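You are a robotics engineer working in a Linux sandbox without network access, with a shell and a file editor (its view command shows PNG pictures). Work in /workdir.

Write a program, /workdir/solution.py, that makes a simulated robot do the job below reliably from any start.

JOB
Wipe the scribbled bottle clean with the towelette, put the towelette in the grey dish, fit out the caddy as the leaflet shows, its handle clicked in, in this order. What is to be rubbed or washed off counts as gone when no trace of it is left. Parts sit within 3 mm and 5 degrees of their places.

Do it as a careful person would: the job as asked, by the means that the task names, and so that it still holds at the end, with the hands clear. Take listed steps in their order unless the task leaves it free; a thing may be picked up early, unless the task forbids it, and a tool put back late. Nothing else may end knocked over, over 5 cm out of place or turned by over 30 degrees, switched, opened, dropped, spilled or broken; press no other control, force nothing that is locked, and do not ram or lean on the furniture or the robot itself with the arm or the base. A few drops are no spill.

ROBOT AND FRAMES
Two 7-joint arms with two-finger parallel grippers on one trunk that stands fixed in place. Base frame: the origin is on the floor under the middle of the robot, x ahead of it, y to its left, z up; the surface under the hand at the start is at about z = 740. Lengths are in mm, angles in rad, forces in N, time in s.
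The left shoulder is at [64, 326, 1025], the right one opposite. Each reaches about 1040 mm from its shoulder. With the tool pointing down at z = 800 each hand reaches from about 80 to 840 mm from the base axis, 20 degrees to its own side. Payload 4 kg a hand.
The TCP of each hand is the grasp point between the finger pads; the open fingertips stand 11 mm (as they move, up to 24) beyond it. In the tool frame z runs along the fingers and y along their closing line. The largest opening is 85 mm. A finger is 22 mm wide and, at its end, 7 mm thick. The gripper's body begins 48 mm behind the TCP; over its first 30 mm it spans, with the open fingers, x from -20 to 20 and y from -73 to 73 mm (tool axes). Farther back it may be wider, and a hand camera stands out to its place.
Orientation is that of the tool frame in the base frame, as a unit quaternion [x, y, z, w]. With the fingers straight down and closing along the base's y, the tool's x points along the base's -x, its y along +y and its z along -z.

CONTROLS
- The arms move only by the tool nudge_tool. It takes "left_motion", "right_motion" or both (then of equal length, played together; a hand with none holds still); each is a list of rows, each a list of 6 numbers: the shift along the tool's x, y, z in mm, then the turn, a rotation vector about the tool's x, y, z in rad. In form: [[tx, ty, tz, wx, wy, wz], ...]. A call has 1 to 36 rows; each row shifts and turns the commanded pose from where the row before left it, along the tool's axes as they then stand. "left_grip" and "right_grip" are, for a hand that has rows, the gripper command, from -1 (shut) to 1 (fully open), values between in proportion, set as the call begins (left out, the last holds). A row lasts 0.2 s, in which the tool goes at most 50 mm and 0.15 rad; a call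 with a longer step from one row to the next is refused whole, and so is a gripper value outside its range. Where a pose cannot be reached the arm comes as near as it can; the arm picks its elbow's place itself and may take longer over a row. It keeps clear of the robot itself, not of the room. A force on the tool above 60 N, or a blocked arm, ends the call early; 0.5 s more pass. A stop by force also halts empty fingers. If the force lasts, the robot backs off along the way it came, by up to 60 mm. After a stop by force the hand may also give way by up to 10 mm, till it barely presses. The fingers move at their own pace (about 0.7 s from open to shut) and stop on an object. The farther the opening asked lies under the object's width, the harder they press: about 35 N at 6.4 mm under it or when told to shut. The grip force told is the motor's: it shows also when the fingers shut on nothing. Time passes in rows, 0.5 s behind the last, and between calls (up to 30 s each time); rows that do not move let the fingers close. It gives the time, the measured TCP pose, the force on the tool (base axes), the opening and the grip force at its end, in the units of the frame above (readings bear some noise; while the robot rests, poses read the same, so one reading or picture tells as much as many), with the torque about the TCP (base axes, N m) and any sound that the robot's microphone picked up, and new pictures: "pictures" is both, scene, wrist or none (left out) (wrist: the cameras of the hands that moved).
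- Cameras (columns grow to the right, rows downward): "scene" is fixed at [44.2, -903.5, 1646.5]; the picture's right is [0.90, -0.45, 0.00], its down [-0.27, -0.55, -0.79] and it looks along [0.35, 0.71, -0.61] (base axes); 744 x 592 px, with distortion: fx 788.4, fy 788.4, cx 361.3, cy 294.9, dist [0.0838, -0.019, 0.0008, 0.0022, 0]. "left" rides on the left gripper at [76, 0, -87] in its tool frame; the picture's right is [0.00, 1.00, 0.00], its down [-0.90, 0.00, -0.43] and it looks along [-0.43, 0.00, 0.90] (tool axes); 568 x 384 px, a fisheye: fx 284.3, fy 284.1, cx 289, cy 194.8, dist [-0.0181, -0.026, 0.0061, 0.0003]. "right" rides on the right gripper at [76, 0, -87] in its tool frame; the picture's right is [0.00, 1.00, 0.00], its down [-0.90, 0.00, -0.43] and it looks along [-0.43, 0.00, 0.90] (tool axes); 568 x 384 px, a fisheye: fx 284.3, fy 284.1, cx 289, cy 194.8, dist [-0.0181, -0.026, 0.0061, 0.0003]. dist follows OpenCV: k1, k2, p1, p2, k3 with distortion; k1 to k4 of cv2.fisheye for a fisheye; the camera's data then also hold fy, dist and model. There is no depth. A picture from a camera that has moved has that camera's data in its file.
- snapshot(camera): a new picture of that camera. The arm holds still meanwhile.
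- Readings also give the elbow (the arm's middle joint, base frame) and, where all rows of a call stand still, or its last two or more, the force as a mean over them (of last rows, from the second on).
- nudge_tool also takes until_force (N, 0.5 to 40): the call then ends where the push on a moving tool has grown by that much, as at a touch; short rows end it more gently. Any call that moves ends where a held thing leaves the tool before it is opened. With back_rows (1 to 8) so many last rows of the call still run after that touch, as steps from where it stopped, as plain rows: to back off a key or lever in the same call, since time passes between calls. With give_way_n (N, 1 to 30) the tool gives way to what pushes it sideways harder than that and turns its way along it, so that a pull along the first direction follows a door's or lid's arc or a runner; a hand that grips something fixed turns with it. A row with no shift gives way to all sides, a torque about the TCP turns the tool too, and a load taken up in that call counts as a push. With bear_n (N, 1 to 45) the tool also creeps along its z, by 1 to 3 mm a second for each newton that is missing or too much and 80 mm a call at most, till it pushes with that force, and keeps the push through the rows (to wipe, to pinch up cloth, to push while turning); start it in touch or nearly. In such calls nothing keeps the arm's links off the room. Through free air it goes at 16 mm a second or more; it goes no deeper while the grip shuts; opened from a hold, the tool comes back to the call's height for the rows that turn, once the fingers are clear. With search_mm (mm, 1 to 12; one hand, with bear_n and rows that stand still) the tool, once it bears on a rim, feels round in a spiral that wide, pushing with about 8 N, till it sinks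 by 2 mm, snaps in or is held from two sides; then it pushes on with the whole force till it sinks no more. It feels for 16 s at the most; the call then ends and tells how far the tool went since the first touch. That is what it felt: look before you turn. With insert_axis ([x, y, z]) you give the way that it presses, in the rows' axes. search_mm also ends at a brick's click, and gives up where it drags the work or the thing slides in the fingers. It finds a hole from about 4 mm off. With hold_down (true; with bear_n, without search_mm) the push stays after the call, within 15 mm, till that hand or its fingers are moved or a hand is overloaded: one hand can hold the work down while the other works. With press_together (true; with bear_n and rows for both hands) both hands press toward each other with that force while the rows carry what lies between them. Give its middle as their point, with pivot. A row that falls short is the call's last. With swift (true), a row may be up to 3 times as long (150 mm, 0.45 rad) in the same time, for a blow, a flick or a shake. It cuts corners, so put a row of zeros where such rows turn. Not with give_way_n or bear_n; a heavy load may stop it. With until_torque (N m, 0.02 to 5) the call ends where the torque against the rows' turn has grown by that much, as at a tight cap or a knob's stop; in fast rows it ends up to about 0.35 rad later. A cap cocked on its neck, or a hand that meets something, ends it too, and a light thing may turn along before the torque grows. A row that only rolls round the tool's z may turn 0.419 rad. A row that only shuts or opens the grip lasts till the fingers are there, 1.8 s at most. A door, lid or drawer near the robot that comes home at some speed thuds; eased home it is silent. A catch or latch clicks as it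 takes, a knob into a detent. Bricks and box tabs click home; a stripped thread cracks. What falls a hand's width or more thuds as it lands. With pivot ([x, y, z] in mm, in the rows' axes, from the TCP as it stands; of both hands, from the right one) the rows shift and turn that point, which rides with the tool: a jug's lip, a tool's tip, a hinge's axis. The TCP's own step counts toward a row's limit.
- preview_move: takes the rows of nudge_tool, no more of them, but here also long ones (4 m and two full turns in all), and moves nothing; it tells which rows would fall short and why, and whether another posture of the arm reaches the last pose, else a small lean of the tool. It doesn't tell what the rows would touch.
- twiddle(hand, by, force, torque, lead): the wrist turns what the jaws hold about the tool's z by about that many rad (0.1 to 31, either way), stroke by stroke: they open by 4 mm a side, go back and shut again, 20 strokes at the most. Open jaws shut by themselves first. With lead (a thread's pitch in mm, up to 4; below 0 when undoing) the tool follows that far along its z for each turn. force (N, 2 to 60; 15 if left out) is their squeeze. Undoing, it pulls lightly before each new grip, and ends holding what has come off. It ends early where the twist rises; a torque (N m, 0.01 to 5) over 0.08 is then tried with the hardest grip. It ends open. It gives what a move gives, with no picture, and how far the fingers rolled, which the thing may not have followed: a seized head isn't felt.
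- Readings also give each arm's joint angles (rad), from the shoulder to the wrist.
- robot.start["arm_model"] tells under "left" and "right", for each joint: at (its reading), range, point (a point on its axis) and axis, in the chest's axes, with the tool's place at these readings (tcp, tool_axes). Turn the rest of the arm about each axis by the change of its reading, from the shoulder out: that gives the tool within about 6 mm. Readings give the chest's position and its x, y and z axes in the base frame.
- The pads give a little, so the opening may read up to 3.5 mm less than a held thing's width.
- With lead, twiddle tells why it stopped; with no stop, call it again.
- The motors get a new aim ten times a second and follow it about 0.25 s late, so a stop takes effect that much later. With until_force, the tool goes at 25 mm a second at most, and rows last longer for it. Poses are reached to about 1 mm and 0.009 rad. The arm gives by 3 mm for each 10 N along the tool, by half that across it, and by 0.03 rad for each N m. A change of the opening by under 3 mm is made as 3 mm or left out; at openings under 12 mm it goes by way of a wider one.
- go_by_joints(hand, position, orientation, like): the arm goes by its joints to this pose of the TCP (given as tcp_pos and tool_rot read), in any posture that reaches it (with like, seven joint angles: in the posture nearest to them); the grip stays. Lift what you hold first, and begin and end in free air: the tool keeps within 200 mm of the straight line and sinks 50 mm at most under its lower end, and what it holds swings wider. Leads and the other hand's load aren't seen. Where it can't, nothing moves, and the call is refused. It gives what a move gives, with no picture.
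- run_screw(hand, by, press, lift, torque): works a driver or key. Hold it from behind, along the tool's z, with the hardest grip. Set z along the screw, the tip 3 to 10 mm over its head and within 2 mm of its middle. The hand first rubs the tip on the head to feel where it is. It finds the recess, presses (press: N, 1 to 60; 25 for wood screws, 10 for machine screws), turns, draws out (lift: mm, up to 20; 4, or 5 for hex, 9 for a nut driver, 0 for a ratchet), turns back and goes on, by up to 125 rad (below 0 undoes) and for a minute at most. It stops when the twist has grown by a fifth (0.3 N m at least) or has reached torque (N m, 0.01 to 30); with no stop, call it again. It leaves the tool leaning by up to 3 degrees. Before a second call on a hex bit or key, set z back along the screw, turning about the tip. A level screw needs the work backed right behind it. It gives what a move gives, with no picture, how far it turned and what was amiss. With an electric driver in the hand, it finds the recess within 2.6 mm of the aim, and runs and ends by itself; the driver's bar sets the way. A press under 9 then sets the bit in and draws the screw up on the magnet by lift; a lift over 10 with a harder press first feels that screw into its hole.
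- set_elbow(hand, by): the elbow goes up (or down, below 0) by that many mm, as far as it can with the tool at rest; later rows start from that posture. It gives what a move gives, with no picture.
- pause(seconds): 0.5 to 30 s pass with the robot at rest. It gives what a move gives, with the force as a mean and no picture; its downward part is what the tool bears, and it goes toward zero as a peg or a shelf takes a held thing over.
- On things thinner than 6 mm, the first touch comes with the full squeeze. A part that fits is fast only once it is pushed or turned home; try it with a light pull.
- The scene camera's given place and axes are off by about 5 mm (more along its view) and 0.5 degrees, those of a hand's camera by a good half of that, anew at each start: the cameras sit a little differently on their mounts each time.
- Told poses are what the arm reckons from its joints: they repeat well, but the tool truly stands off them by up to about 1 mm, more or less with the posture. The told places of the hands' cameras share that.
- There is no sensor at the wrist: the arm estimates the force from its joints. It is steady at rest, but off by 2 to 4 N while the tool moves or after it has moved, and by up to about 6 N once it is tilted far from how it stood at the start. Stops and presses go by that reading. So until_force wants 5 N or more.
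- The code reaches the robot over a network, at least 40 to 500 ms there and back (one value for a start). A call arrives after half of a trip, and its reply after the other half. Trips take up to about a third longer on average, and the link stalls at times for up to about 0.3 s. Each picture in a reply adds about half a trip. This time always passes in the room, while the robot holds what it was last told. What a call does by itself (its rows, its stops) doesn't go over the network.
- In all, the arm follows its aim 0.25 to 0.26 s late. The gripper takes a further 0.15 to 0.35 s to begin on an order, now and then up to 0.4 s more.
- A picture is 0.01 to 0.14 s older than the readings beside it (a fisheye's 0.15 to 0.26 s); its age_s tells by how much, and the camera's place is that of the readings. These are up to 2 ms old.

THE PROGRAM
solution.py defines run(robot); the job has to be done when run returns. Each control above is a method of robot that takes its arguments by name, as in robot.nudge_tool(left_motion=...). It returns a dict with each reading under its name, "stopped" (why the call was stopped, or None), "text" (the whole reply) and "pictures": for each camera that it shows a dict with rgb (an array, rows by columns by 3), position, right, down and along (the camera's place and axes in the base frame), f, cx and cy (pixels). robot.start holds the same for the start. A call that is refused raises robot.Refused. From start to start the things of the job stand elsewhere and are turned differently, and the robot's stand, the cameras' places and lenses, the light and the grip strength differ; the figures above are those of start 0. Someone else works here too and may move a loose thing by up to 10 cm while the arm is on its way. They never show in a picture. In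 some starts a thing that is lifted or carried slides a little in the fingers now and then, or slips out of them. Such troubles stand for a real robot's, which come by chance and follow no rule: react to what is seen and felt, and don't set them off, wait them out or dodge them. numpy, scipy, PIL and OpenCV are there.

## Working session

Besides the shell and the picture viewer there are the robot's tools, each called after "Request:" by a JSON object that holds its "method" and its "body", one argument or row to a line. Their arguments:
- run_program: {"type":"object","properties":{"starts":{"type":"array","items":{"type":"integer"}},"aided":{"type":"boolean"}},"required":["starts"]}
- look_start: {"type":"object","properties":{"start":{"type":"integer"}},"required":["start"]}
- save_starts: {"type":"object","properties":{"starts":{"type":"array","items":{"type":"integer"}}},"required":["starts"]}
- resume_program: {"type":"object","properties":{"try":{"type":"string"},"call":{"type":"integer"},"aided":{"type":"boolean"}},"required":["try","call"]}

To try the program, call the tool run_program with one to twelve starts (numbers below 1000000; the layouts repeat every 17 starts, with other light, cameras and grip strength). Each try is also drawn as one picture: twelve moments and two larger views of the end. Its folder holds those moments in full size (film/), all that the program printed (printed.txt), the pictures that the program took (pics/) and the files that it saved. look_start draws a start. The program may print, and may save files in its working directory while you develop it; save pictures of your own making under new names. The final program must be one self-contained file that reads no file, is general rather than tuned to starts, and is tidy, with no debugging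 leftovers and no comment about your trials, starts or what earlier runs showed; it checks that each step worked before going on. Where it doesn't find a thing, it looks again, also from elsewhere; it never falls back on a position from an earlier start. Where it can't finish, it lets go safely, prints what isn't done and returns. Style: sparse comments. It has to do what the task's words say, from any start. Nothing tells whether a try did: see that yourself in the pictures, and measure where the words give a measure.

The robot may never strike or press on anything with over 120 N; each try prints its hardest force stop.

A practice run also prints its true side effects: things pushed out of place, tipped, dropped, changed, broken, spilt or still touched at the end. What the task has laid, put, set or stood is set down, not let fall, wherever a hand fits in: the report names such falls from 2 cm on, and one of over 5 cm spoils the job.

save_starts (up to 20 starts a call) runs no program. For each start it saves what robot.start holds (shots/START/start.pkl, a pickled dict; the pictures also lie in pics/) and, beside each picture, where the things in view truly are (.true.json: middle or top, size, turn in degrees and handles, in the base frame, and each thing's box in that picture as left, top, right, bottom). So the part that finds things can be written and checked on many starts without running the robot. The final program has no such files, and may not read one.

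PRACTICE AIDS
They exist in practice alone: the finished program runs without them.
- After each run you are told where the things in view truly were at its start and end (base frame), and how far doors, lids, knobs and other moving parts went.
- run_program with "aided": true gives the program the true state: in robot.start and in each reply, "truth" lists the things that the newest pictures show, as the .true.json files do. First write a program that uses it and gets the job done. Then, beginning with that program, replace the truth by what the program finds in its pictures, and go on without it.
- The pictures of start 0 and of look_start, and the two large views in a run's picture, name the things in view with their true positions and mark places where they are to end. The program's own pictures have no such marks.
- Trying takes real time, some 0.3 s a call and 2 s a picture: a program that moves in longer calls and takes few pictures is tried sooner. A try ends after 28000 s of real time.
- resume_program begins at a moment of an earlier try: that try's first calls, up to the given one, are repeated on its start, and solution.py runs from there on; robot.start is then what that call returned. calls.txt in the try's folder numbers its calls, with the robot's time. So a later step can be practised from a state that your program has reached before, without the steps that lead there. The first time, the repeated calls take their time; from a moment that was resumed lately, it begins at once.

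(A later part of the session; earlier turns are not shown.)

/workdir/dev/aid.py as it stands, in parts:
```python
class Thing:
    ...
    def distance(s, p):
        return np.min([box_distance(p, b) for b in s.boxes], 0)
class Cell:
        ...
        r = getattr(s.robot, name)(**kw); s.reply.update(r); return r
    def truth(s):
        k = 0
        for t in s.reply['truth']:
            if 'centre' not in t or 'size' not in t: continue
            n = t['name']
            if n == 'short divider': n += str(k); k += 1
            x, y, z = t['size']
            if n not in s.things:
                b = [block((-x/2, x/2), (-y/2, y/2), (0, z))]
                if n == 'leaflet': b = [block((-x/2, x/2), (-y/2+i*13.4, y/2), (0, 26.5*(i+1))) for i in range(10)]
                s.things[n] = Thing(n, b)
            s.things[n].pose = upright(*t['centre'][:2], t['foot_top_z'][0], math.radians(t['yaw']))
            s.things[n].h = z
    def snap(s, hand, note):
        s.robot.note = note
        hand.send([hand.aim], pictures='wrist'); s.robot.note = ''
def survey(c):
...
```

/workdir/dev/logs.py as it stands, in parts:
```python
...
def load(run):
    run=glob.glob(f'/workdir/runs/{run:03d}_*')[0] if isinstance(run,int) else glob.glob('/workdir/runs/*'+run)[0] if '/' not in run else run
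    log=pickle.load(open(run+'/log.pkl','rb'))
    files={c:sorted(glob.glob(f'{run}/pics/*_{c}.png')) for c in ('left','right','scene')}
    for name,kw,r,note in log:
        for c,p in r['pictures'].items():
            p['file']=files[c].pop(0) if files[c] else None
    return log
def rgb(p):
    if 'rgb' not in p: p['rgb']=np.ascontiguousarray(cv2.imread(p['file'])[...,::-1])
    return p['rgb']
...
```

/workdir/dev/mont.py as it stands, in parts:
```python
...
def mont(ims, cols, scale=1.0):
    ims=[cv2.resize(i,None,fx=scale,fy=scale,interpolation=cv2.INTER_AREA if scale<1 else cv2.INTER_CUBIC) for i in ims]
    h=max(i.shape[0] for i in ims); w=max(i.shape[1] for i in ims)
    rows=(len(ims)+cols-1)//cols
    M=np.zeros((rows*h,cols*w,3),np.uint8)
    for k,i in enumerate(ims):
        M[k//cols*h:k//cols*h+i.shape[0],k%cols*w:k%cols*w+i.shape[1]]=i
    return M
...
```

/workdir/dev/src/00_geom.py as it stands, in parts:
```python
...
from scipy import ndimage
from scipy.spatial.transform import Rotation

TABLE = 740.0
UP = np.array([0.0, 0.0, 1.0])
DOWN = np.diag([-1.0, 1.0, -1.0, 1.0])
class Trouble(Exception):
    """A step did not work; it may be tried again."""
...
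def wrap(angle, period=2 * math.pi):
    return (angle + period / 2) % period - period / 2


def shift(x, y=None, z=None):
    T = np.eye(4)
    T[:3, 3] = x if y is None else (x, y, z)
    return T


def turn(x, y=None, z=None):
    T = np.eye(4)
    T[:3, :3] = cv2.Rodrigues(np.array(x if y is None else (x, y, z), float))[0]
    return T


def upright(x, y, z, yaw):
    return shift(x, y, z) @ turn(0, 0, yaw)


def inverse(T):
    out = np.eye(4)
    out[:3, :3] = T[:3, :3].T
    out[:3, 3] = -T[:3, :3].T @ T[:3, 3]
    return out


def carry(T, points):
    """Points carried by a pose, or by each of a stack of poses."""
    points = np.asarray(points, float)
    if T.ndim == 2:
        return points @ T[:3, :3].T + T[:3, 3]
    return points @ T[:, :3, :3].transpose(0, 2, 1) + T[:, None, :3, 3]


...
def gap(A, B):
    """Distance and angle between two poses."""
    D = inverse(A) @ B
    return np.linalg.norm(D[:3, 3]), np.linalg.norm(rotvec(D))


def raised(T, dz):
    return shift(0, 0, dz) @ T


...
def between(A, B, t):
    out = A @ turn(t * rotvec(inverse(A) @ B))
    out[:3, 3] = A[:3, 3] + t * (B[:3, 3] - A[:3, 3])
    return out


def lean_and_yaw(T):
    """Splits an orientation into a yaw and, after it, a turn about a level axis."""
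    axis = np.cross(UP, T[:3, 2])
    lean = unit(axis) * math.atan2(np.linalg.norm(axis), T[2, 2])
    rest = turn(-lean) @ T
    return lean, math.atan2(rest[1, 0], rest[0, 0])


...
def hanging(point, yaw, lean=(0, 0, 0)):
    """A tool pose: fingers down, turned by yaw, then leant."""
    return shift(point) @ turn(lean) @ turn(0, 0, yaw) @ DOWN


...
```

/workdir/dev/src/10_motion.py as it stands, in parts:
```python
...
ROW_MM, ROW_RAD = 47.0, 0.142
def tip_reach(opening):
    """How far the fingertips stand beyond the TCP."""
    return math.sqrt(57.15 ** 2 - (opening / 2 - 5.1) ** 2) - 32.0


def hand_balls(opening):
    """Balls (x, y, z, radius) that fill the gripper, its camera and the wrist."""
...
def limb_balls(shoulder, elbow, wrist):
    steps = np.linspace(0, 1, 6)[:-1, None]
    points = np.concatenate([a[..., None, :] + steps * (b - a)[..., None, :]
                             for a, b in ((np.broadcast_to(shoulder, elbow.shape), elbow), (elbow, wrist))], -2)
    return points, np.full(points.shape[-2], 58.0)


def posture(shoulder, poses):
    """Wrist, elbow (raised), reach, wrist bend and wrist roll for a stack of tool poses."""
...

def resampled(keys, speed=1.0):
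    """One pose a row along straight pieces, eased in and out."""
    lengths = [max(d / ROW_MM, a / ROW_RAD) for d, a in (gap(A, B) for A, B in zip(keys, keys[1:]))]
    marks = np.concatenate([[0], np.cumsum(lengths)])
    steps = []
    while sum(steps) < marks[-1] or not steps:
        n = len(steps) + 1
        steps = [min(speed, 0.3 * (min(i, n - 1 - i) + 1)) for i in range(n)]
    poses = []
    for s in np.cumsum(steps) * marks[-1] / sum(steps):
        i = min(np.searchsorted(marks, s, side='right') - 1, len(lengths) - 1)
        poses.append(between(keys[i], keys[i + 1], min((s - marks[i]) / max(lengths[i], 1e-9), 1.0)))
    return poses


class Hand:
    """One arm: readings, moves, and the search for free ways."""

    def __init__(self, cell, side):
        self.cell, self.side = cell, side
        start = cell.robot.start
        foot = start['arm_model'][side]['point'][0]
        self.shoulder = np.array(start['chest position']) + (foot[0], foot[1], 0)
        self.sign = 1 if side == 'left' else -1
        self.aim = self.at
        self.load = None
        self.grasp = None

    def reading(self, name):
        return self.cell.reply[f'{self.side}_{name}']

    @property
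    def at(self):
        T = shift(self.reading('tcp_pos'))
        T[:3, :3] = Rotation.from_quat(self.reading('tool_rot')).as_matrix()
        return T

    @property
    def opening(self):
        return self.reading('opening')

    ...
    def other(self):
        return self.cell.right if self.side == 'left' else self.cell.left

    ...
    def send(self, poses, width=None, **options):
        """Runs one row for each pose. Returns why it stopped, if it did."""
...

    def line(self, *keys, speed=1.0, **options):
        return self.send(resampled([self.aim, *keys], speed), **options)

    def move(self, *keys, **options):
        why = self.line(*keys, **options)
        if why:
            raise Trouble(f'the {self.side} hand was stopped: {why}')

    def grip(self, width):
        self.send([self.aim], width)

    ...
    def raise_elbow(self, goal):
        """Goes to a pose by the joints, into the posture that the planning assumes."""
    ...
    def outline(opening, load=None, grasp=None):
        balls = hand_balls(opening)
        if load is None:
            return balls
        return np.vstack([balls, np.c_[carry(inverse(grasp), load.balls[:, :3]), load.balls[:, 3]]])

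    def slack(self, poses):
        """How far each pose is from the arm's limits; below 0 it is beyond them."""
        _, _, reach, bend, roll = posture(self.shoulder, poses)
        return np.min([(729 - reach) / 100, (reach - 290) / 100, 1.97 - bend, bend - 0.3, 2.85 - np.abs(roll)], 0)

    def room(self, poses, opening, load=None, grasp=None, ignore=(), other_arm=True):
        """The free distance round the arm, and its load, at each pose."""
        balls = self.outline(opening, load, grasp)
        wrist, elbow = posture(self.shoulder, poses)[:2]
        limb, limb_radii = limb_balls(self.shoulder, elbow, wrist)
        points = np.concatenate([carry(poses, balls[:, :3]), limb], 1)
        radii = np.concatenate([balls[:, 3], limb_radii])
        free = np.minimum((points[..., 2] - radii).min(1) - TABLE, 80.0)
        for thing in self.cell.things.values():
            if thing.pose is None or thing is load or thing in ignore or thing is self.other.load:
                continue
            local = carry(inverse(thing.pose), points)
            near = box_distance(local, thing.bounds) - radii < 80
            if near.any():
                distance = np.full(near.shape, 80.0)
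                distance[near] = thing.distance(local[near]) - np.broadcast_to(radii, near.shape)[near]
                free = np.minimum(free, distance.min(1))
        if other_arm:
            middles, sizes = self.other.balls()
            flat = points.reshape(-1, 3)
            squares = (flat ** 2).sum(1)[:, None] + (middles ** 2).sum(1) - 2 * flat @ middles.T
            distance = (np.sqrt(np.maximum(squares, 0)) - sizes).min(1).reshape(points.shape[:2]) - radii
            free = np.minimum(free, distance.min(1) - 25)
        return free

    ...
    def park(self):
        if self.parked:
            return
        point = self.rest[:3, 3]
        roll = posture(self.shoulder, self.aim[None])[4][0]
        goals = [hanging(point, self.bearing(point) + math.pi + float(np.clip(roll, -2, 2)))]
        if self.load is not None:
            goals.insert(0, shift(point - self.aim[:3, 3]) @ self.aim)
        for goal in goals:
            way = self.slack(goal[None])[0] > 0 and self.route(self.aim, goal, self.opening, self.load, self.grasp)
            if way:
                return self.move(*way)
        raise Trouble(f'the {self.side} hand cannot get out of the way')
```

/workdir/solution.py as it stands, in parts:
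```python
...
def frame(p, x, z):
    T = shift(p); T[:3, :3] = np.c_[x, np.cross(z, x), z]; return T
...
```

View /tmp/a.png

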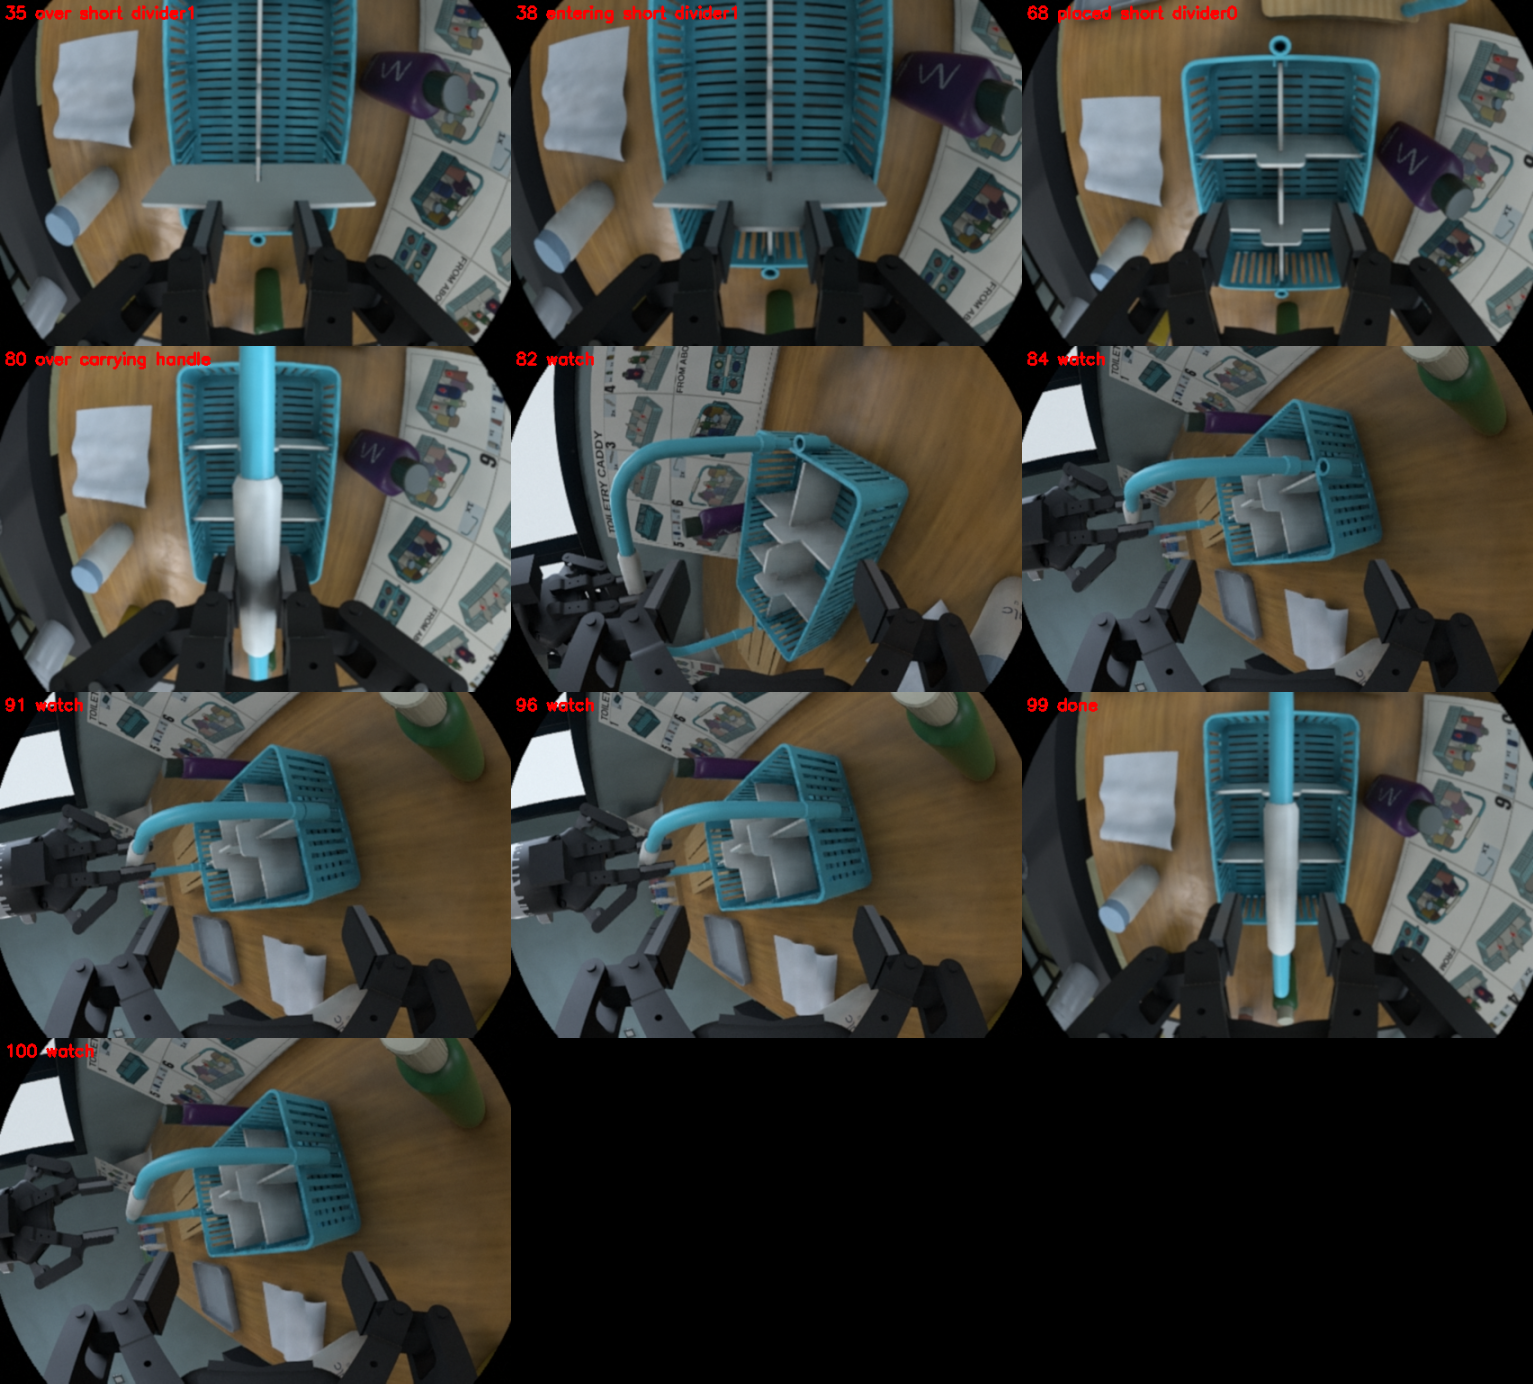

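```bash
cd /workdir
python3 - <<'E'
s=open('dev/src/10_motion.py').read()
a=s.index("def resampled"); b=s.index("class Hand")
s=s[:a]+'''def resampled(keys, speed=1.0):
    """One pose a row along a chain of poses, eased in and out."""
    lengths = [max(d / ROW_MM, a / ROW_RAD) for d, a in (gap(A, B) for A, B in zip(keys, keys[1:]))]
    marks = np.concatenate([[0], np.cumsum(lengths)])
    steps = []
    while sum(steps) < marks[-1] or not steps:
        n = len(steps) + 1
        steps = [min(speed, 0.3 * (min(i, n - 1 - i) + 1)) for i in range(n)]
    poses = []
    for s in np.cumsum(steps) * marks[-1] / sum(steps):
        i = min(np.searchsorted(marks, s, side='right') - 1, len(lengths) - 1)
        poses.append(between(keys[i], keys[i + 1], min((s - marks[i]) / max(lengths[i], 1e-9), 1.0)))
    return poses


def state_of(T):
    """A tool pose as position, yaw and the lean in the yawed frame."""
    lean, yaw = lean_and_yaw(T @ DOWN)
    return np.array([*T[:3, 3], yaw, *carry(turn(0, 0, -yaw), lean)[:2]])


def poses_of(states):
    spins = Rotation.from_rotvec(states[:, 3:4] * UP) * Rotation.from_rotvec(np.c_[states[:, 4:], np.zeros(len(states))])
    return stacked(spins, states[:, :3]) @ DOWN


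'''+s[b:]
a=s.index("    def line(self"); b=s.index("    def move(self")
s=s[:a]+'''    def line(self, *keys, speed=1.0, **options):
        """Goes straight from pose to pose, slowing down at each."""
        legs = zip((self.aim, *keys), keys)
        return self.send([T for leg in legs for T in resampled(leg, speed)], **options)

'''+s[b:]
a=s.index("    def room(self"); b=s.index("    @property\n    def rest")
s=s[:a]+'''    def room(self, poses, opening, load=None, grasp=None, ignore=(), apart=25.0):
        """The free distance round the arm, and its load, at each pose. The other arm counts as so much nearer."""
        balls = self.outline(opening, load, grasp)
        wrist, elbow = posture(self.shoulder, poses)[:2]
        limb, limb_radii = limb_balls(self.shoulder, elbow, wrist)
        points = np.concatenate([carry(poses, balls[:, :3]), limb], 1)
        radii = np.broadcast_to(np.concatenate([balls[:, 3], limb_radii]), points.shape[:2])
        points, radii = points.reshape(-1, 3), radii.ravel()
        free = np.minimum(self.cell.distance(points, radii, (load, self.other.load, *ignore)), 80.0)
        if apart is not None:
            middles, sizes = self.other.balls()
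            squares = (points ** 2).sum(1)[:, None] + (middles ** 2).sum(1) - 2 * points @ middles.T
            free = np.minimum(free, (np.sqrt(np.maximum(squares, 0)) - sizes).min(1) - radii - apart)
        return free.reshape(len(poses), -1).min(1)

    def waypoints(self, a, ends, count):
        """States to go by: over both ends at several heights, and scattered along the way."""
        rng = np.random.default_rng(count)
        states = [np.r_[p[:2], z, q[3:]] for p in (a, ends[0]) for q in (a, *ends)
                  for z in (p[2] + 25, *np.arange(min(a[2], ends[0][2]) + 45, 1150, 45)) if z > p[2]]
        hub = self.shoulder + (390, -self.sign * 130, 0)
        b = ends[rng.integers(len(ends), size=count)]
        share, turned, leant, drawn, rise = rng.random((5, count, 1))
        points = a[:3] + share * (b[:, :3] - a[:3]) + rng.normal(size=(count, 3)) * (90, 90, 0)
        points += drawn ** 3 * (hub - points) + rise ** 3 * (1150 - points[:, 2:]) * UP
        turns = a[3:] + turned * (b[:, 3:] - a[3:])
        turns[:, 1:] *= np.minimum(2 * leant, 1)
        turns[count // 2:] += rng.normal(size=(count - count // 2, 3)) * (0.6, 0.25, 0.25)
        return np.vstack([states, np.c_[points, turns]])

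    def route(self, start, goal, opening, load=None, grasp=None, margin=14.0, apart=25.0):
        """The legs of a short free way within reach, low if something is carried, or None."""
        a, b = state_of(start), state_of(goal)
        spin = wrap(b[3] - a[3])
        ends = np.array([np.r_[b[:3], a[3] + s, b[4:]] for s in (spin, spin - math.copysign(2 * math.pi, spin))])
        tight = self.room(np.array([start, goal]), opening, load, grasp, apart=apart) - 1.5
        least = min(0.0, self.slack(np.array([start, goal])).min() - 0.02)

        def passable(poses):
            away = np.linalg.norm(poses[:, None, :3, 3] - (a[:3], b[:3]), axis=-1)
            wanted = np.minimum((tight + 0.12 * away).min(1), margin)
            return self.room(poses, opening, load, grasp, apart=apart) >= wanted

        def leg(p, q):
            n = math.ceil(max(np.linalg.norm(q[:3] - p[:3]) / 16, np.linalg.norm(q[3:] - p[3:]) / 0.09, 1))
            poses = poses_of(np.linspace(p, q, n + 1))
            if self.slack(poses).min() < least or np.abs(np.diff(posture(self.shoulder, poses)[4])).max() > 1:
                return None
            return poses if passable(poses[n // 8::max(n // 4, 1)]).all() and passable(poses).all() else None

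        direct = leg(a, ends[0])
        if direct is not None:
            return [direct]
        for count in (70, 260):
            states = self.waypoints(a, ends, count)
            states = states[self.slack(poses_of(states)) >= least]
            states = np.vstack([a, ends, states[passable(poses_of(states))] if len(states) else states])
            length = np.linalg.norm(states[:, None, :3] - states[:, :3], axis=-1) / ROW_MM
            angle = np.linalg.norm(states[:, None, 3:] - states[:, 3:], axis=-1) / ROW_RAD
            height = np.maximum(states[:, 2] - min(a[2], b[2]), 0) * (load is not None) / 160
            cost = (np.maximum(length, angle) + 0.3 * length) * (1 + height + height[:, None]) + 1.5
            legs = {}
            while len(legs) < 3 * count:
                total, before = dijkstra(cost, indices=0, return_predecessors=True)
                chain = [1 + int(total[2] < total[1])]
                if not np.isfinite(total[chain[0]]):
                    break
                while chain[0]:
                    chain.insert(0, before[chain[0]])
                steps = list(zip(chain, chain[1:]))
                for i, j in steps:
                    if (i, j) not in legs:
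                        legs[i, j] = leg(states[i], states[j])
                    if legs[i, j] is None:
                        cost[i, j] = cost[j, i] = 0
                        break
                else:
                    return [legs[step] for step in steps]
        return None

    def travel(self, goal, width=None, speed=1.0, margin=14.0):
        """Goes to a pose along a free way; the other arm makes room unless it is at work."""
        burden = max(self.opening, width or 0), self.load, self.grasp
        apart = 0.0 if self.other.busy else 25.0
        can_yield = not (self.other.busy or self.other.parked)
        cramped = self.room(goal[None], *burden)[0] < min(margin, self.room(goal[None], *burden, apart=None)[0])
        way = None if cramped and can_yield else self.route(self.aim, goal, *burden, margin, apart)
        if way is None and can_yield:
            self.other.park()
            way = self.route(self.aim, goal, *burden, margin, apart)
        if way is None:
            raise Trouble(f'no free way for the {self.side} hand')
        self.follow(way, width, speed)

    def follow(self, way, width=None, speed=1.0):
        why = self.send([T for leg in way for T in resampled(leg, speed)], width)
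        if why:
            raise Trouble(f'the {self.side} hand was stopped: {why}')

'''+s[b:]
s=s.replace("return self.move(*way)","return self.follow(way)").replace("        self.grasp = None\n","        self.grasp = None\n        self.busy = False\n")
open('dev/src/10_motion.py','w').write(s)
g=open('dev/src/00_geom.py').read()
g=g.replace("from scipy.spatial.transform","from scipy.sparse.csgraph import dijkstra\nfrom scipy.spatial.transform")
g=g.replace("def inverse(T):",'''def frame(point, x, z):
    T = shift(point)
    T[:3, :3] = np.c_[x, np.cross(z, x), z]
    return T


def stacked(rotations, points):
    poses = np.tile(np.eye(4), (len(points), 1, 1))
    poses[:, :3, :3], poses[:, :3, 3] = rotations.as_matrix(), points
    return poses


def inverse(T):''')
open('dev/src/00_geom.py','w').write(g)
a=open('dev/aid.py').read()
a=a.replace("    def truth(s):",'''    def distance(s, points, radii, ignore=()):
        free = points[:, 2] - radii - TABLE
        for th in s.things.values():
            if th.pose is None or th in ignore: continue
            near = np.flatnonzero(np.linalg.norm(points - carry(th.pose, th.bounds[0]), axis=1) - radii < np.linalg.norm(th.bounds[1]) + 60)
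            if len(near): free[near] = np.minimum(free[near], th.distance(carry(inverse(th.pose), points[near])) - radii[near])
        return free
    def truth(s):''')
open('dev/aid.py','w').write(a)
E
cat > dev/e5.py <<'E'
def tr(c, n): return [(t['centre'], t.get('yaw'), t.get('tilt'), t.get('foot_top_z', t.get('top_z'))) for t in c.reply['truth'] if t['name'][:6] == n[:6] and 'centre' in t]
def heard(c): return [l for l in c.reply['text'].split('\n') if not l.startswith(('left', 'right', 'chest', 'time'))]
def W(B, x, zz, h, spin=0., tau=.15):
    return B @ shift(x, -16-h, zz) @ frame((0, 0, 0), (0, 0, -1), (0, 1, 0)) @ turn(0, tau, 0) @ turn(0, 0, spin) @ shift(0, 0, -tip_reach(3))
def G(al):
    ca, sa = math.cos(al), math.sin(al)
    return frame((0, 0, 98), (0, -ca, -sa), (0, sa, -ca))
def station(c, th, g, gam):
    L, R = c.left, c.right; best = []
    for x in range(330, 560, 30):
        for y in range(-200, 200, 30):
            for be in range(-160, -20, 15):
                B = upright(x, y, TABLE, math.radians(be-90)) @ turn(gam-math.pi/2, 0, 0) @ shift(0, -16, 0)
                sl = R.slack((B @ g)[None])[0]
                if sl < 0.15: continue
                rm = R.room((raised(B, 25) @ g)[None], 60, th, g, apart=None)[0]
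                for spin in (0, .5, -.5, math.pi):
                    Ws = np.array([W(B, 0, z, 10, spin) for z in (35, 90)])
                    best.append((min(sl, L.slack(Ws).min(), rm/30, L.room(Ws, 3, ignore=[th], apart=None).min()/40)-.1*abs(spin), x, y, be, spin, B))
    return max(best, key=lambda b: b[0])
def wipe(c):
    L, R = c.left, c.right
    cl = [t for t in c.reply['truth'] if t['name'] == 'towelette'][0]['centre']
    T = hanging((cl[0], cl[1], TABLE+tip_reach(50)+3), math.radians(180))
    L.travel(raised(T, 130), width=50); c.snap(L, 'cloth')
    L.move(T); f0 = L.force
    L.send([L.aim]*5, bear_n=6)
    L.send([L.aim]*6, width=0, bear_n=6); print('shut', L.at[:3, 3], L.force-f0, L.opening, L.reading('finger_force'))
    L.move(raised(L.aim, 120), speed=.6); c.snap(L, 'cloth up'); print(L.opening, tr(c, 'towelette'))
    L.park()
    th = c.things['scribbled bottle']
    g = G(math.radians(25)); T = th.pose @ g
    sc, x, y, be, spin, B = station(c, th, g, math.radians(30)); print('station', sc, x, y, be, spin)
    R.travel(T @ shift(0, 0, -80), width=68); R.move(T, speed=.5); R.grip(0); print('held', R.opening); c.snap(R, 'held')
    R.load, R.grasp = th, g
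    R.move(raised(T, 20), speed=.4)
    R.travel(raised(B, 20) @ g); c.snap(R, 'station'); print(tr(c, 'scribbled'))
    print(R.line(raised(B, -4) @ g, until_force=5), R.at[:3, 3]-(B @ g)[:3, 3]); c.snap(R, 'laid'); print(tr(c, 'scribbled'))
    B = R.at @ inverse(g); R.busy = True
    print('apart', L.room(np.array([W(B, 0, z, 0, spin) for z in (30, 60, 85)]), 3, ignore=[th], apart=0))
    L.travel(W(B, 0, 20, 90, spin)); c.snap(L, 'look')
    def look(tag):
        L.move(W(B, 0, 50, 60, spin), W(B, 0, -20, 110, spin), speed=.6); c.snap(L, 'face '+tag); c.snap(R, 'face '+tag); print(tr(c, 'scribbled'), tr(c, 'towel'), L.opening)
    look('0')
    for k, force in enumerate((4, 7, 10)):
        L.move(W(B, 0, 50, 80, spin), W(B, 0, 50, 18, spin), speed=.4); f0 = L.force; r0 = R.force
        print(L.line(W(B, 0, 50, -6, spin), until_force=5), carry(inverse(B), L.at[:3, 3]), L.force-f0, R.force-r0); c.snap(R, 'touch')
        for x in (-10, 0, 10):
            h = -carry(inverse(B) @ L.aim, (0, 0, tip_reach(3)))[1]-16
            keys = [W(B, x, zz, h, spin) for zz in (50, 82, 30, 82, 30, 50)]
            print(L.line(*keys, speed=.3, bear_n=force), round(h, 1), carry(inverse(B) @ L.at, (0, 0, tip_reach(3))), L.force-f0, R.force-r0, L.opening, heard(c))
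        c.snap(R, 'rubbed'); look(str(k+1))
    R.busy = False; L.park()
    R.move(raised(R.aim, 25)); R.travel(raised(T, 20)); c.snap(R, 'erect'); print(tr(c, 'scribbled'))
    R.line(raised(T, -3), until_force=5); R.grip(68); R.load = None; R.move(R.aim @ shift(0, 0, -80)); c.snap(R, 'back'); print(tr(c, 'scribbled'))
    d = c.things['grey dish'].pose[:3, 3]
    T = hanging((d[0], d[1], 743+tip_reach(3)+8), math.pi)
    L.travel(raised(T, 90)); c.snap(L, 'dish'); print(tr(c, 'towel')); L.move(T, speed=.3); c.snap(L, 'dish'); print(tr(c, 'towel'))
    L.grip(50); L.move(raised(T, 120), speed=.5); c.snap(L, 'dish'); print([t for t in c.reply['truth'] if t['name'] == 'towelette'])
def run(robot):
    c = Cell(robot); c.truth(); x = round(robot.start['right_tcp_pos'][1])
    c.left.raise_elbow(c.left.rest); c.right.raise_elbow(c.right.rest)
    c.right.travel(hanging((550, -100, 1085), -1.57)); c.snap(c.right, 'survey'); c.truth(); c.right.park(); c.snap(c.left, 'survey'); c.truth()
    wipe(c)
E
cat dev/src/00_geom.py dev/src/10_motion.py dev/aid.py dev/e5.py dev/hook.py > solution.py; python3 - <<'E'
import sys,time; sys.path.insert(0,'dev'); sys.path.insert(0,'.')
from logs import load
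from solution import *
np.set_printoptions(suppress=True,precision=2)
log=load('009_start5')
class Rb: start=log[0][2]
c=Cell(Rb)
for n,kw,r,note in log: c.reply.update(r); c.truth()
L,R=c.left,c.right; L.aim=L.at; R.aim=R.at
th=c.things['scribbled bottle']; g=G(math.radians(25))
for gam in (20,30,40):
    t=time.time(); sc,x,y,be,spin,B=station(c,th,g,math.radians(gam)); print(sc,x,y,be,spin,time.time()-t, (B@g)[:3], W(B,0,60,0,spin)[:3])
    t=time.time(); w=R.route(R.aim,raised(B,20)@g,54,th,g); print(time.time()-t,w and [l[-1,:3,3] for l in w])
    for tau in (0,.15,.3):
      a=hand_balls(54); b=hand_balls(3)
      print(tau,[round((np.linalg.norm(carry(B@g,a[:,:3])[:,None]-carry(W(B,0,z,0,0,tau),b[:,:3]),axis=-1)-a[:,3:]-b[:,3]).min(),1) for z in (60,70,82)])
print([(j['range']) for j in log[0][2]['arm_model']['left']['joints']] if 'joints' in log[0][2]['arm_model']['left'] else log[0][2]['arm_model']['left']['range'])
E
```

```text
0.29991854340298213 510 -50 -85 0 1.2753949165344238 [[  -0.06    1.     -0.06  517.55]
 [   0.7     0.09    0.7  -136.29]
 [   0.71    0.     -0.71  788.55]] [[ -0.09   1.     0.02 513.53]
 [  0.98   0.09  -0.2  -90.33]
 [ -0.2    0.    -0.98 815.13]]
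0.10181427001953125 [array([ 527.37, -161.56,  927.16]), array([ 517.55, -136.29,  808.55])]
0 [np.float64(15.0), np.float64(6.0), np.float64(-4.0)]
0.15 [np.float64(-4.5), np.float64(-13.3), np.float64(-22.1)]
0.3 [np.float64(-23.7), np.float64(-32.7), np.float64(-33.6)]
0.36507933313718544 510 -140 -100 0 1.691687822341919 [[   0.14    0.98    0.1   496.65]
 [   0.81   -0.17    0.56 -215.7 ]
 [   0.57    0.     -0.82  802.86]] [[   0.16    0.98   -0.06  505.34]
 [   0.92   -0.17   -0.36 -166.42]
 [  -0.36    0.     -0.93  821.02]]
0.0798957347869873 [array([ 496.65, -215.7 ,  912.86]), array([ 496.65, -215.7 ,  822.86])]
0 [np.float64(15.0), np.float64(6.0), np.float64(-4.0)]
0.15 [np.float64(-4.5), np.float64(-13.3), np.float64(-22.1)]
0.3 [np.float64(-23.7), np.float64(-32.7), np.float64(-33.6)]
0.3894596574958688 510 -200 -100 0 1.752549409866333 [[   0.16    0.98    0.07  498.75]
 [   0.89   -0.17    0.42 -263.8 ]
 [   0.42    0.     -0.91  815.25]] [[   0.15    0.98   -0.09  507.86]
 [   0.84   -0.17   -0.51 -212.16]
 [  -0.52    0.     -0.85  824.45]]
0.0907278060913086 [array([ 518.08, -224.55,  939.28]), array([ 498.75, -263.8 ,  835.25])]
0 [np.float64(15.0), np.float64(6.0), np.float64(-4.0)]
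0.15 [np.float64(-4.5), np.float64(-13.3), np.float64(-22.1)]
0.3 [np.float64(-23.7), np.float64(-32.7), np.float64(-33.6)]
[[-3.05433, 3.05433], [-2.19911, 2.19911], [-3.05433, 3.05433], [0.03491, 2.53073], [-3.05433, 3.05433], [-2.04204, 2.04204], [-3.05433, 3.05433]]
```

```bash
cd /workdir && sed -i 's/spin=0., tau=.15/spin=0., tau=-.15/; s/station(c, th, g, math.radians(30))/station(c, th, g, math.radians(26))/' dev/e5.py && cat dev/src/00_geom.py dev/src/10_motion.py dev/aid.py dev/e5.py dev/hook.py > solution.py
```

```text
(no output)
```

Request:
{"method": "run_program", "body": {
  "starts": [5],
  "aided": true
}}

```text
start 5: the program ran to its end; ended at 169 s after 73 calls; force stops 0; side effects: none; picture: runs/010_start5/film.png
truly, at the start (base frame, mm): towelette middle [403.0, 119.0, 745.0], its own corners [[344.0, 192.0, 740.0], [337.0, 63.0, 741.0], [461.0, 51.0, 742.0], [469.0, 187.0, 740.0]], 92% lying open; scribbled bottle middle [391.0, -4.0, 806.0], turned -172.0 degrees; grey dish top [413.0, 390.0, 743.0], turned -90.0 degrees; toiletry caddy middle [553.0, 110.0, 775.0], turned -88.0 degrees; long divider middle [675.0, 417.0, 783.0], turned -106.0 degrees; short divider middle [598.0, 439.0, 783.0], turned -106.0 degrees; short divider middle [636.0, 428.0, 783.0], turned -106.0 degrees; bath foam bottle middle [492.0, -353.0, 803.0], turned -165.0 degrees; hair oil bottle middle [596.0, -87.0, 804.0], turned -102.0 degrees; talc shaker middle [697.0, -86.0, 797.0], turned 7.0 degrees; hand cream tube middle [607.0, -268.0, 800.0], turned -154.0 degrees; deodorant stick middle [419.0, -182.0, 796.0], turned -137.0 degrees; carrying handle middle [713.0, 406.0, 815.0], turned -106.0 degrees; grey dish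 middle [413.0, 390.0, 751.0], turned -90.0 degrees; divider stand middle [655.0, 423.0, 752.0], turned -106.0 degrees
truly, at the end (base frame, mm): towelette middle [416.0, 391.0, 752.0], its own corners [[390.0, 449.0, 755.0], [362.0, 382.0, 744.0], [474.0, 366.0, 746.0], [473.0, 439.0, 745.0]], 54% lying open; scribbled bottle middle [393.0, -1.0, 806.0], turned -171.0 degrees; grey dish top [413.0, 390.0, 743.0], turned -90.0 degrees; toiletry caddy middle [553.0, 110.0, 775.0], turned -88.0 degrees; long divider middle [675.0, 417.0, 783.0], turned -106.0 degrees; short divider middle [598.0, 439.0, 783.0], turned -106.0 degrees; short divider middle [636.0, 428.0, 783.0], turned -106.0 degrees; bath foam bottle middle [492.0, -353.0, 803.0], turned -165.0 degrees; hair oil bottle middle [596.0, -87.0, 804.0], turned -102.0 degrees; talc shaker middle [697.0, -86.0, 797.0], turned 7.0 degrees; hand cream tube middle [607.0, -268.0, 800.0], turned -154.0 degrees; deodorant stick middle [419.0, -182.0, 796.0], turned -137.0 degrees; carrying handle middle [713.0, 406.0, 815.0], turned -106.0 degrees; grey dish middle [413.0, 390.0, 751.0], turned -90.0 degrees; divider stand middle [655.0, 423.0, 752.0], turned -106.0 degrees; corner cap middle [460.0, 782.0, 764.0], turned 90.0 degrees
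real 800 cpu 3 e': 'towelette', 'centre': [416.0, 391.0, 752.0], 'corners': [[355.0, 368.0, 752.0], [473.0, 354.0, 758.0], [473.0, 439.0, 745.0], [390.0, 449.0, 755.0]], 'top_z': 774.0, 'own_corners': [[390.0, 449.0, 755.0], [362.0, 382.0, 744.0], [474.0, 366.0, 746.0], [473.0, 439.0, 745.0]], 'lies_open': 0.54}]
```

```bash
cd /workdir && cat runs/010_start5/out.txt | cut -c1-220; python3 - <<'E'
import sys,math,json,glob; sys.path.insert(0,'dev')
from logs import *; from mont import mont; from ortho import *
log=load('010_start5'); ims=[]
for i,(n,kw,r,note) in enumerate(log):
    if note.split(' ')[0] in('face','touch','rubbed','dish','laid'):
      for c,p in r['pictures'].items():
        im=rgb(p)[...,::-1].copy(); cv2.putText(im,f'{i} {c} {note}',(5,20),0,.7,(0,0,255),2); ims.append(im)
cv2.imwrite('/tmp/a.png',mont(ims,4,0.68))
E
```

```text
shut [404.  118.4 764.1] [-3.2 -2.4  5.3] 2.0 29.9
2.0 [([403.0, 122.0, 847.0], None, None, 885.0)]
station 0.33896111888025054 330 190 -160 0
held 52.4
[([282.0, 173.0, 803.0], 110.0, 64, [760.0, 847.0])]
None [ 0.18  0.83 -2.04]
[([282.0, 173.0, 781.0], 110.0, 65, [738.0, 824.0])]
apart [ 0.45 -0.09 -0.46]
[([282.0, 173.0, 781.0], 110.0, 65, [738.0, 823.0])] [] 2.0
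stopped in row 2 (left hand): the force on the tool changed by as much as was asked; the commanded pose now lies on the row's line, as far along as the tool got [  0.08 -41.55  46.66] [0.8 2.9 1.2] [ 0.7  0.7 -4.8]
None 0.8 [ -9.73 -16.83  49.25] [-0.9 -1.   0.7] [ 0.1  0.  -5.5] 2.0 []
None 0.8 [  0.6  -17.01  49.16] [ 1.9  2.7 -0.2] [-0.3 -0.7 -4.9] 2.0 []
None 0.8 [ 10.02 -16.81  48.91] [0.2 1.5 1.2] [-0.9 -0.1 -3.6] 2.0 []
[([282.0, 173.0, 781.0], 110.0, 66, [739.0, 823.0])] [] 2.0
stopped in row 2 (left hand): the force on the tool changed by as much as was asked; the commanded pose now lies on the row's line, as far along as the tool got [ -0.22 -41.64  45.77] [ 0.9 -0.3  1.5] [-0.8 -0.1 -0.5]
None 0.9 [ -9.58 -16.23  50.01] [3.9 1.1 1.2] [-3.3 -2.2 -0.5] 2.0 []
None 0.9 [  0.04 -16.39  50.02] [4.1 0.9 2.9] [-3.2 -0.7 -0.8] 2.0 []
None 0.9 [  9.84 -16.16  49.6 ] [3.2 0.  2.9] [-2.8 -1.2 -0.2] 2.0 []
[([282.0, 173.0, 781.0], 110.0, 66, [738.0, 823.0])] [] 2.0
stopped in row 2 (left hand): the force on the tool changed by as much as was asked; the commanded pose now lies on the row's line, as far along as the tool got [ -0.97 -41.66  46.43] [ 0.7 -1.3  1.8] [-0.2  0.  -0.5]
None 0.9 [-10.22 -15.54  49.46] [ 4.5 -1.9  6.2] [-4.3 -2.  -0.7] 2.0 []
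None 0.9 [ -0.7  -15.54  48.74] [ 4.1 -1.5  6.9] [-4.1 -2.1 -1. ] 2.0 []
None 0.9 [  9.17 -15.82  48.47] [3.6 0.5 6.1] [-3.9 -2.9 -2.4] 2.0 []
[([282.0, 173.0, 781.0], 110.0, 66, [739.0, 822.0])] [] 2.0
[([392.0, -3.0, 825.0], -171.0, 2, [759.0, 892.0])]
[([393.0, -1.0, 806.0], -171.0, 0, [740.0, 872.0])]
[]
[]
[{'name': 'towelette', 'centre': [416.0, 391.0, 752.0], 'corners': [[355.0, 368.0, 752.0], [473.0, 354.0, 758.0], [473.0, 439.0, 745.0], [390.0, 449.0, 755.0]], 'top_z': 774.0, 'own_corners': [[390.0, 449.0, 755.0], [362
```

View /tmp/a.png

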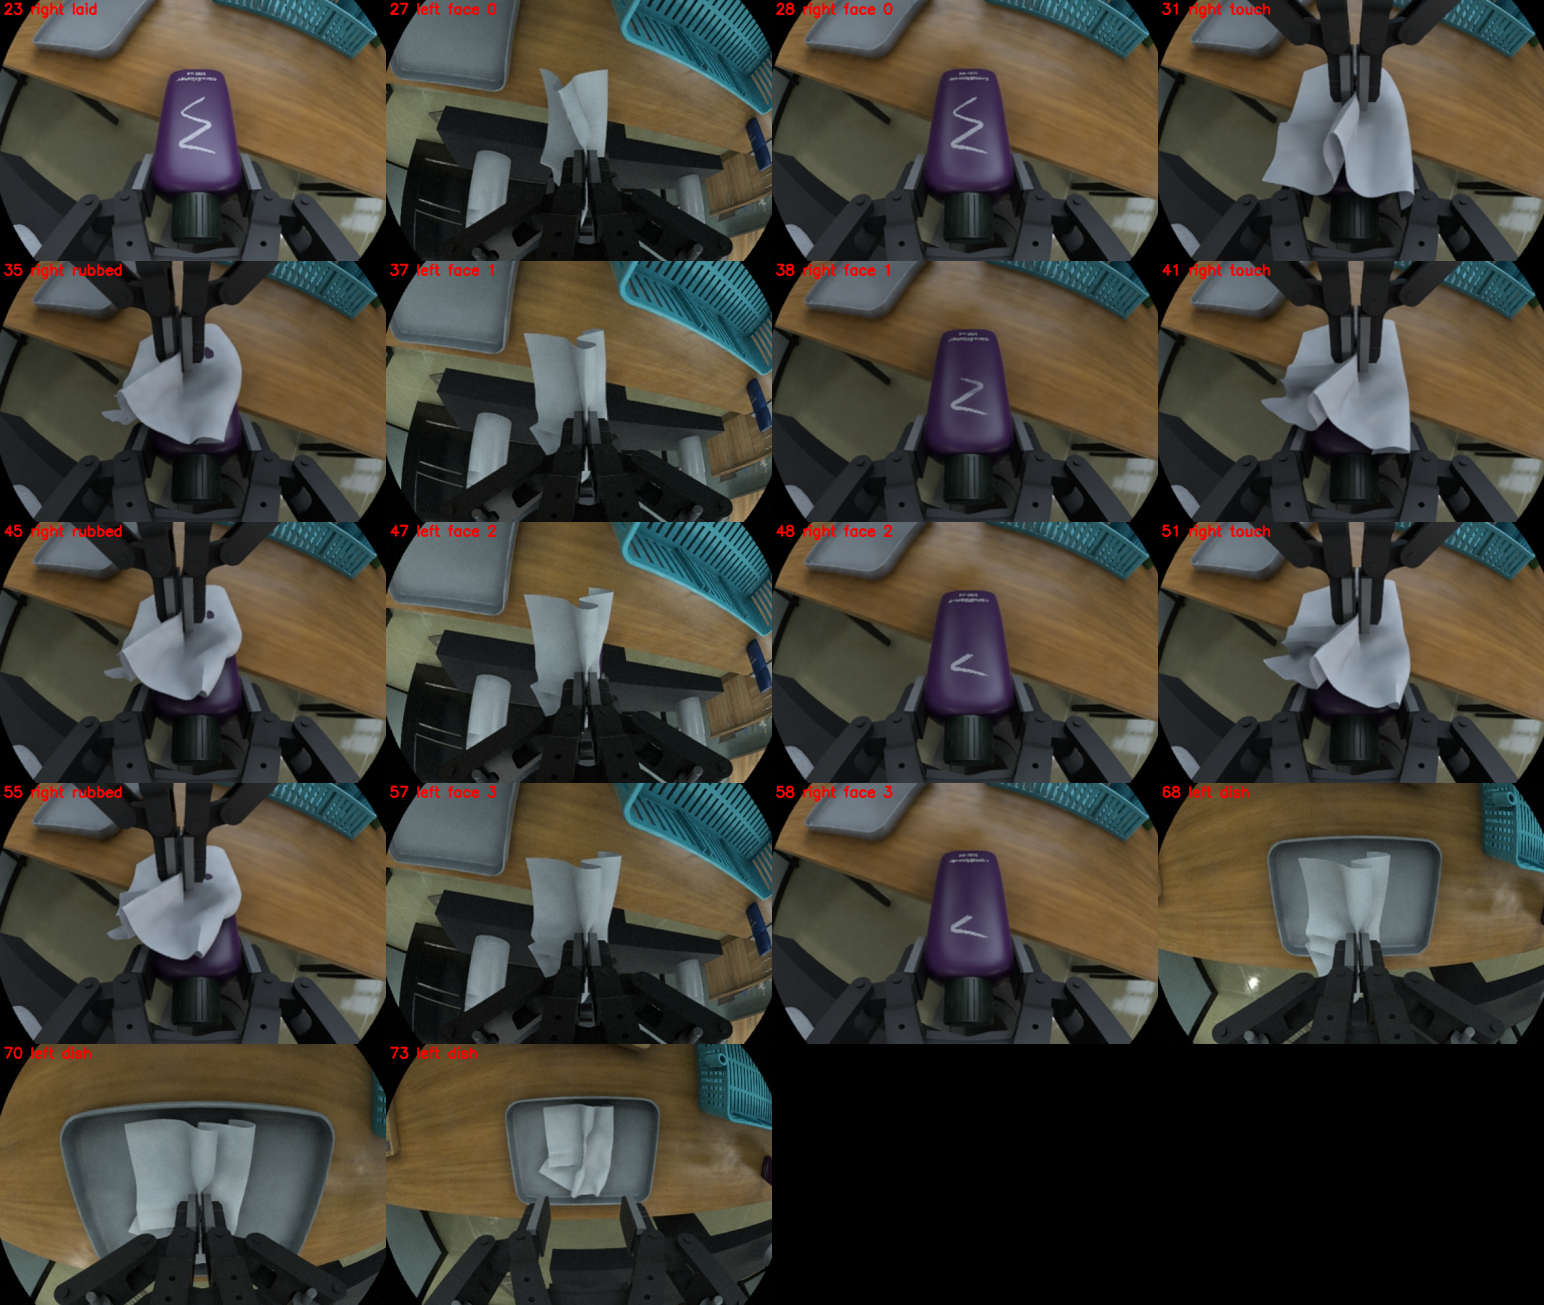

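```bash
cd /workdir
cat > dev/e6.py <<'E'
def run(robot):
    c = Cell(robot); c.truth(); survey(c)
E
cat dev/src/00_geom.py dev/src/10_motion.py dev/aid.py dev/e6.py dev/hook.py > solution.py
```

```text
(no output)
```

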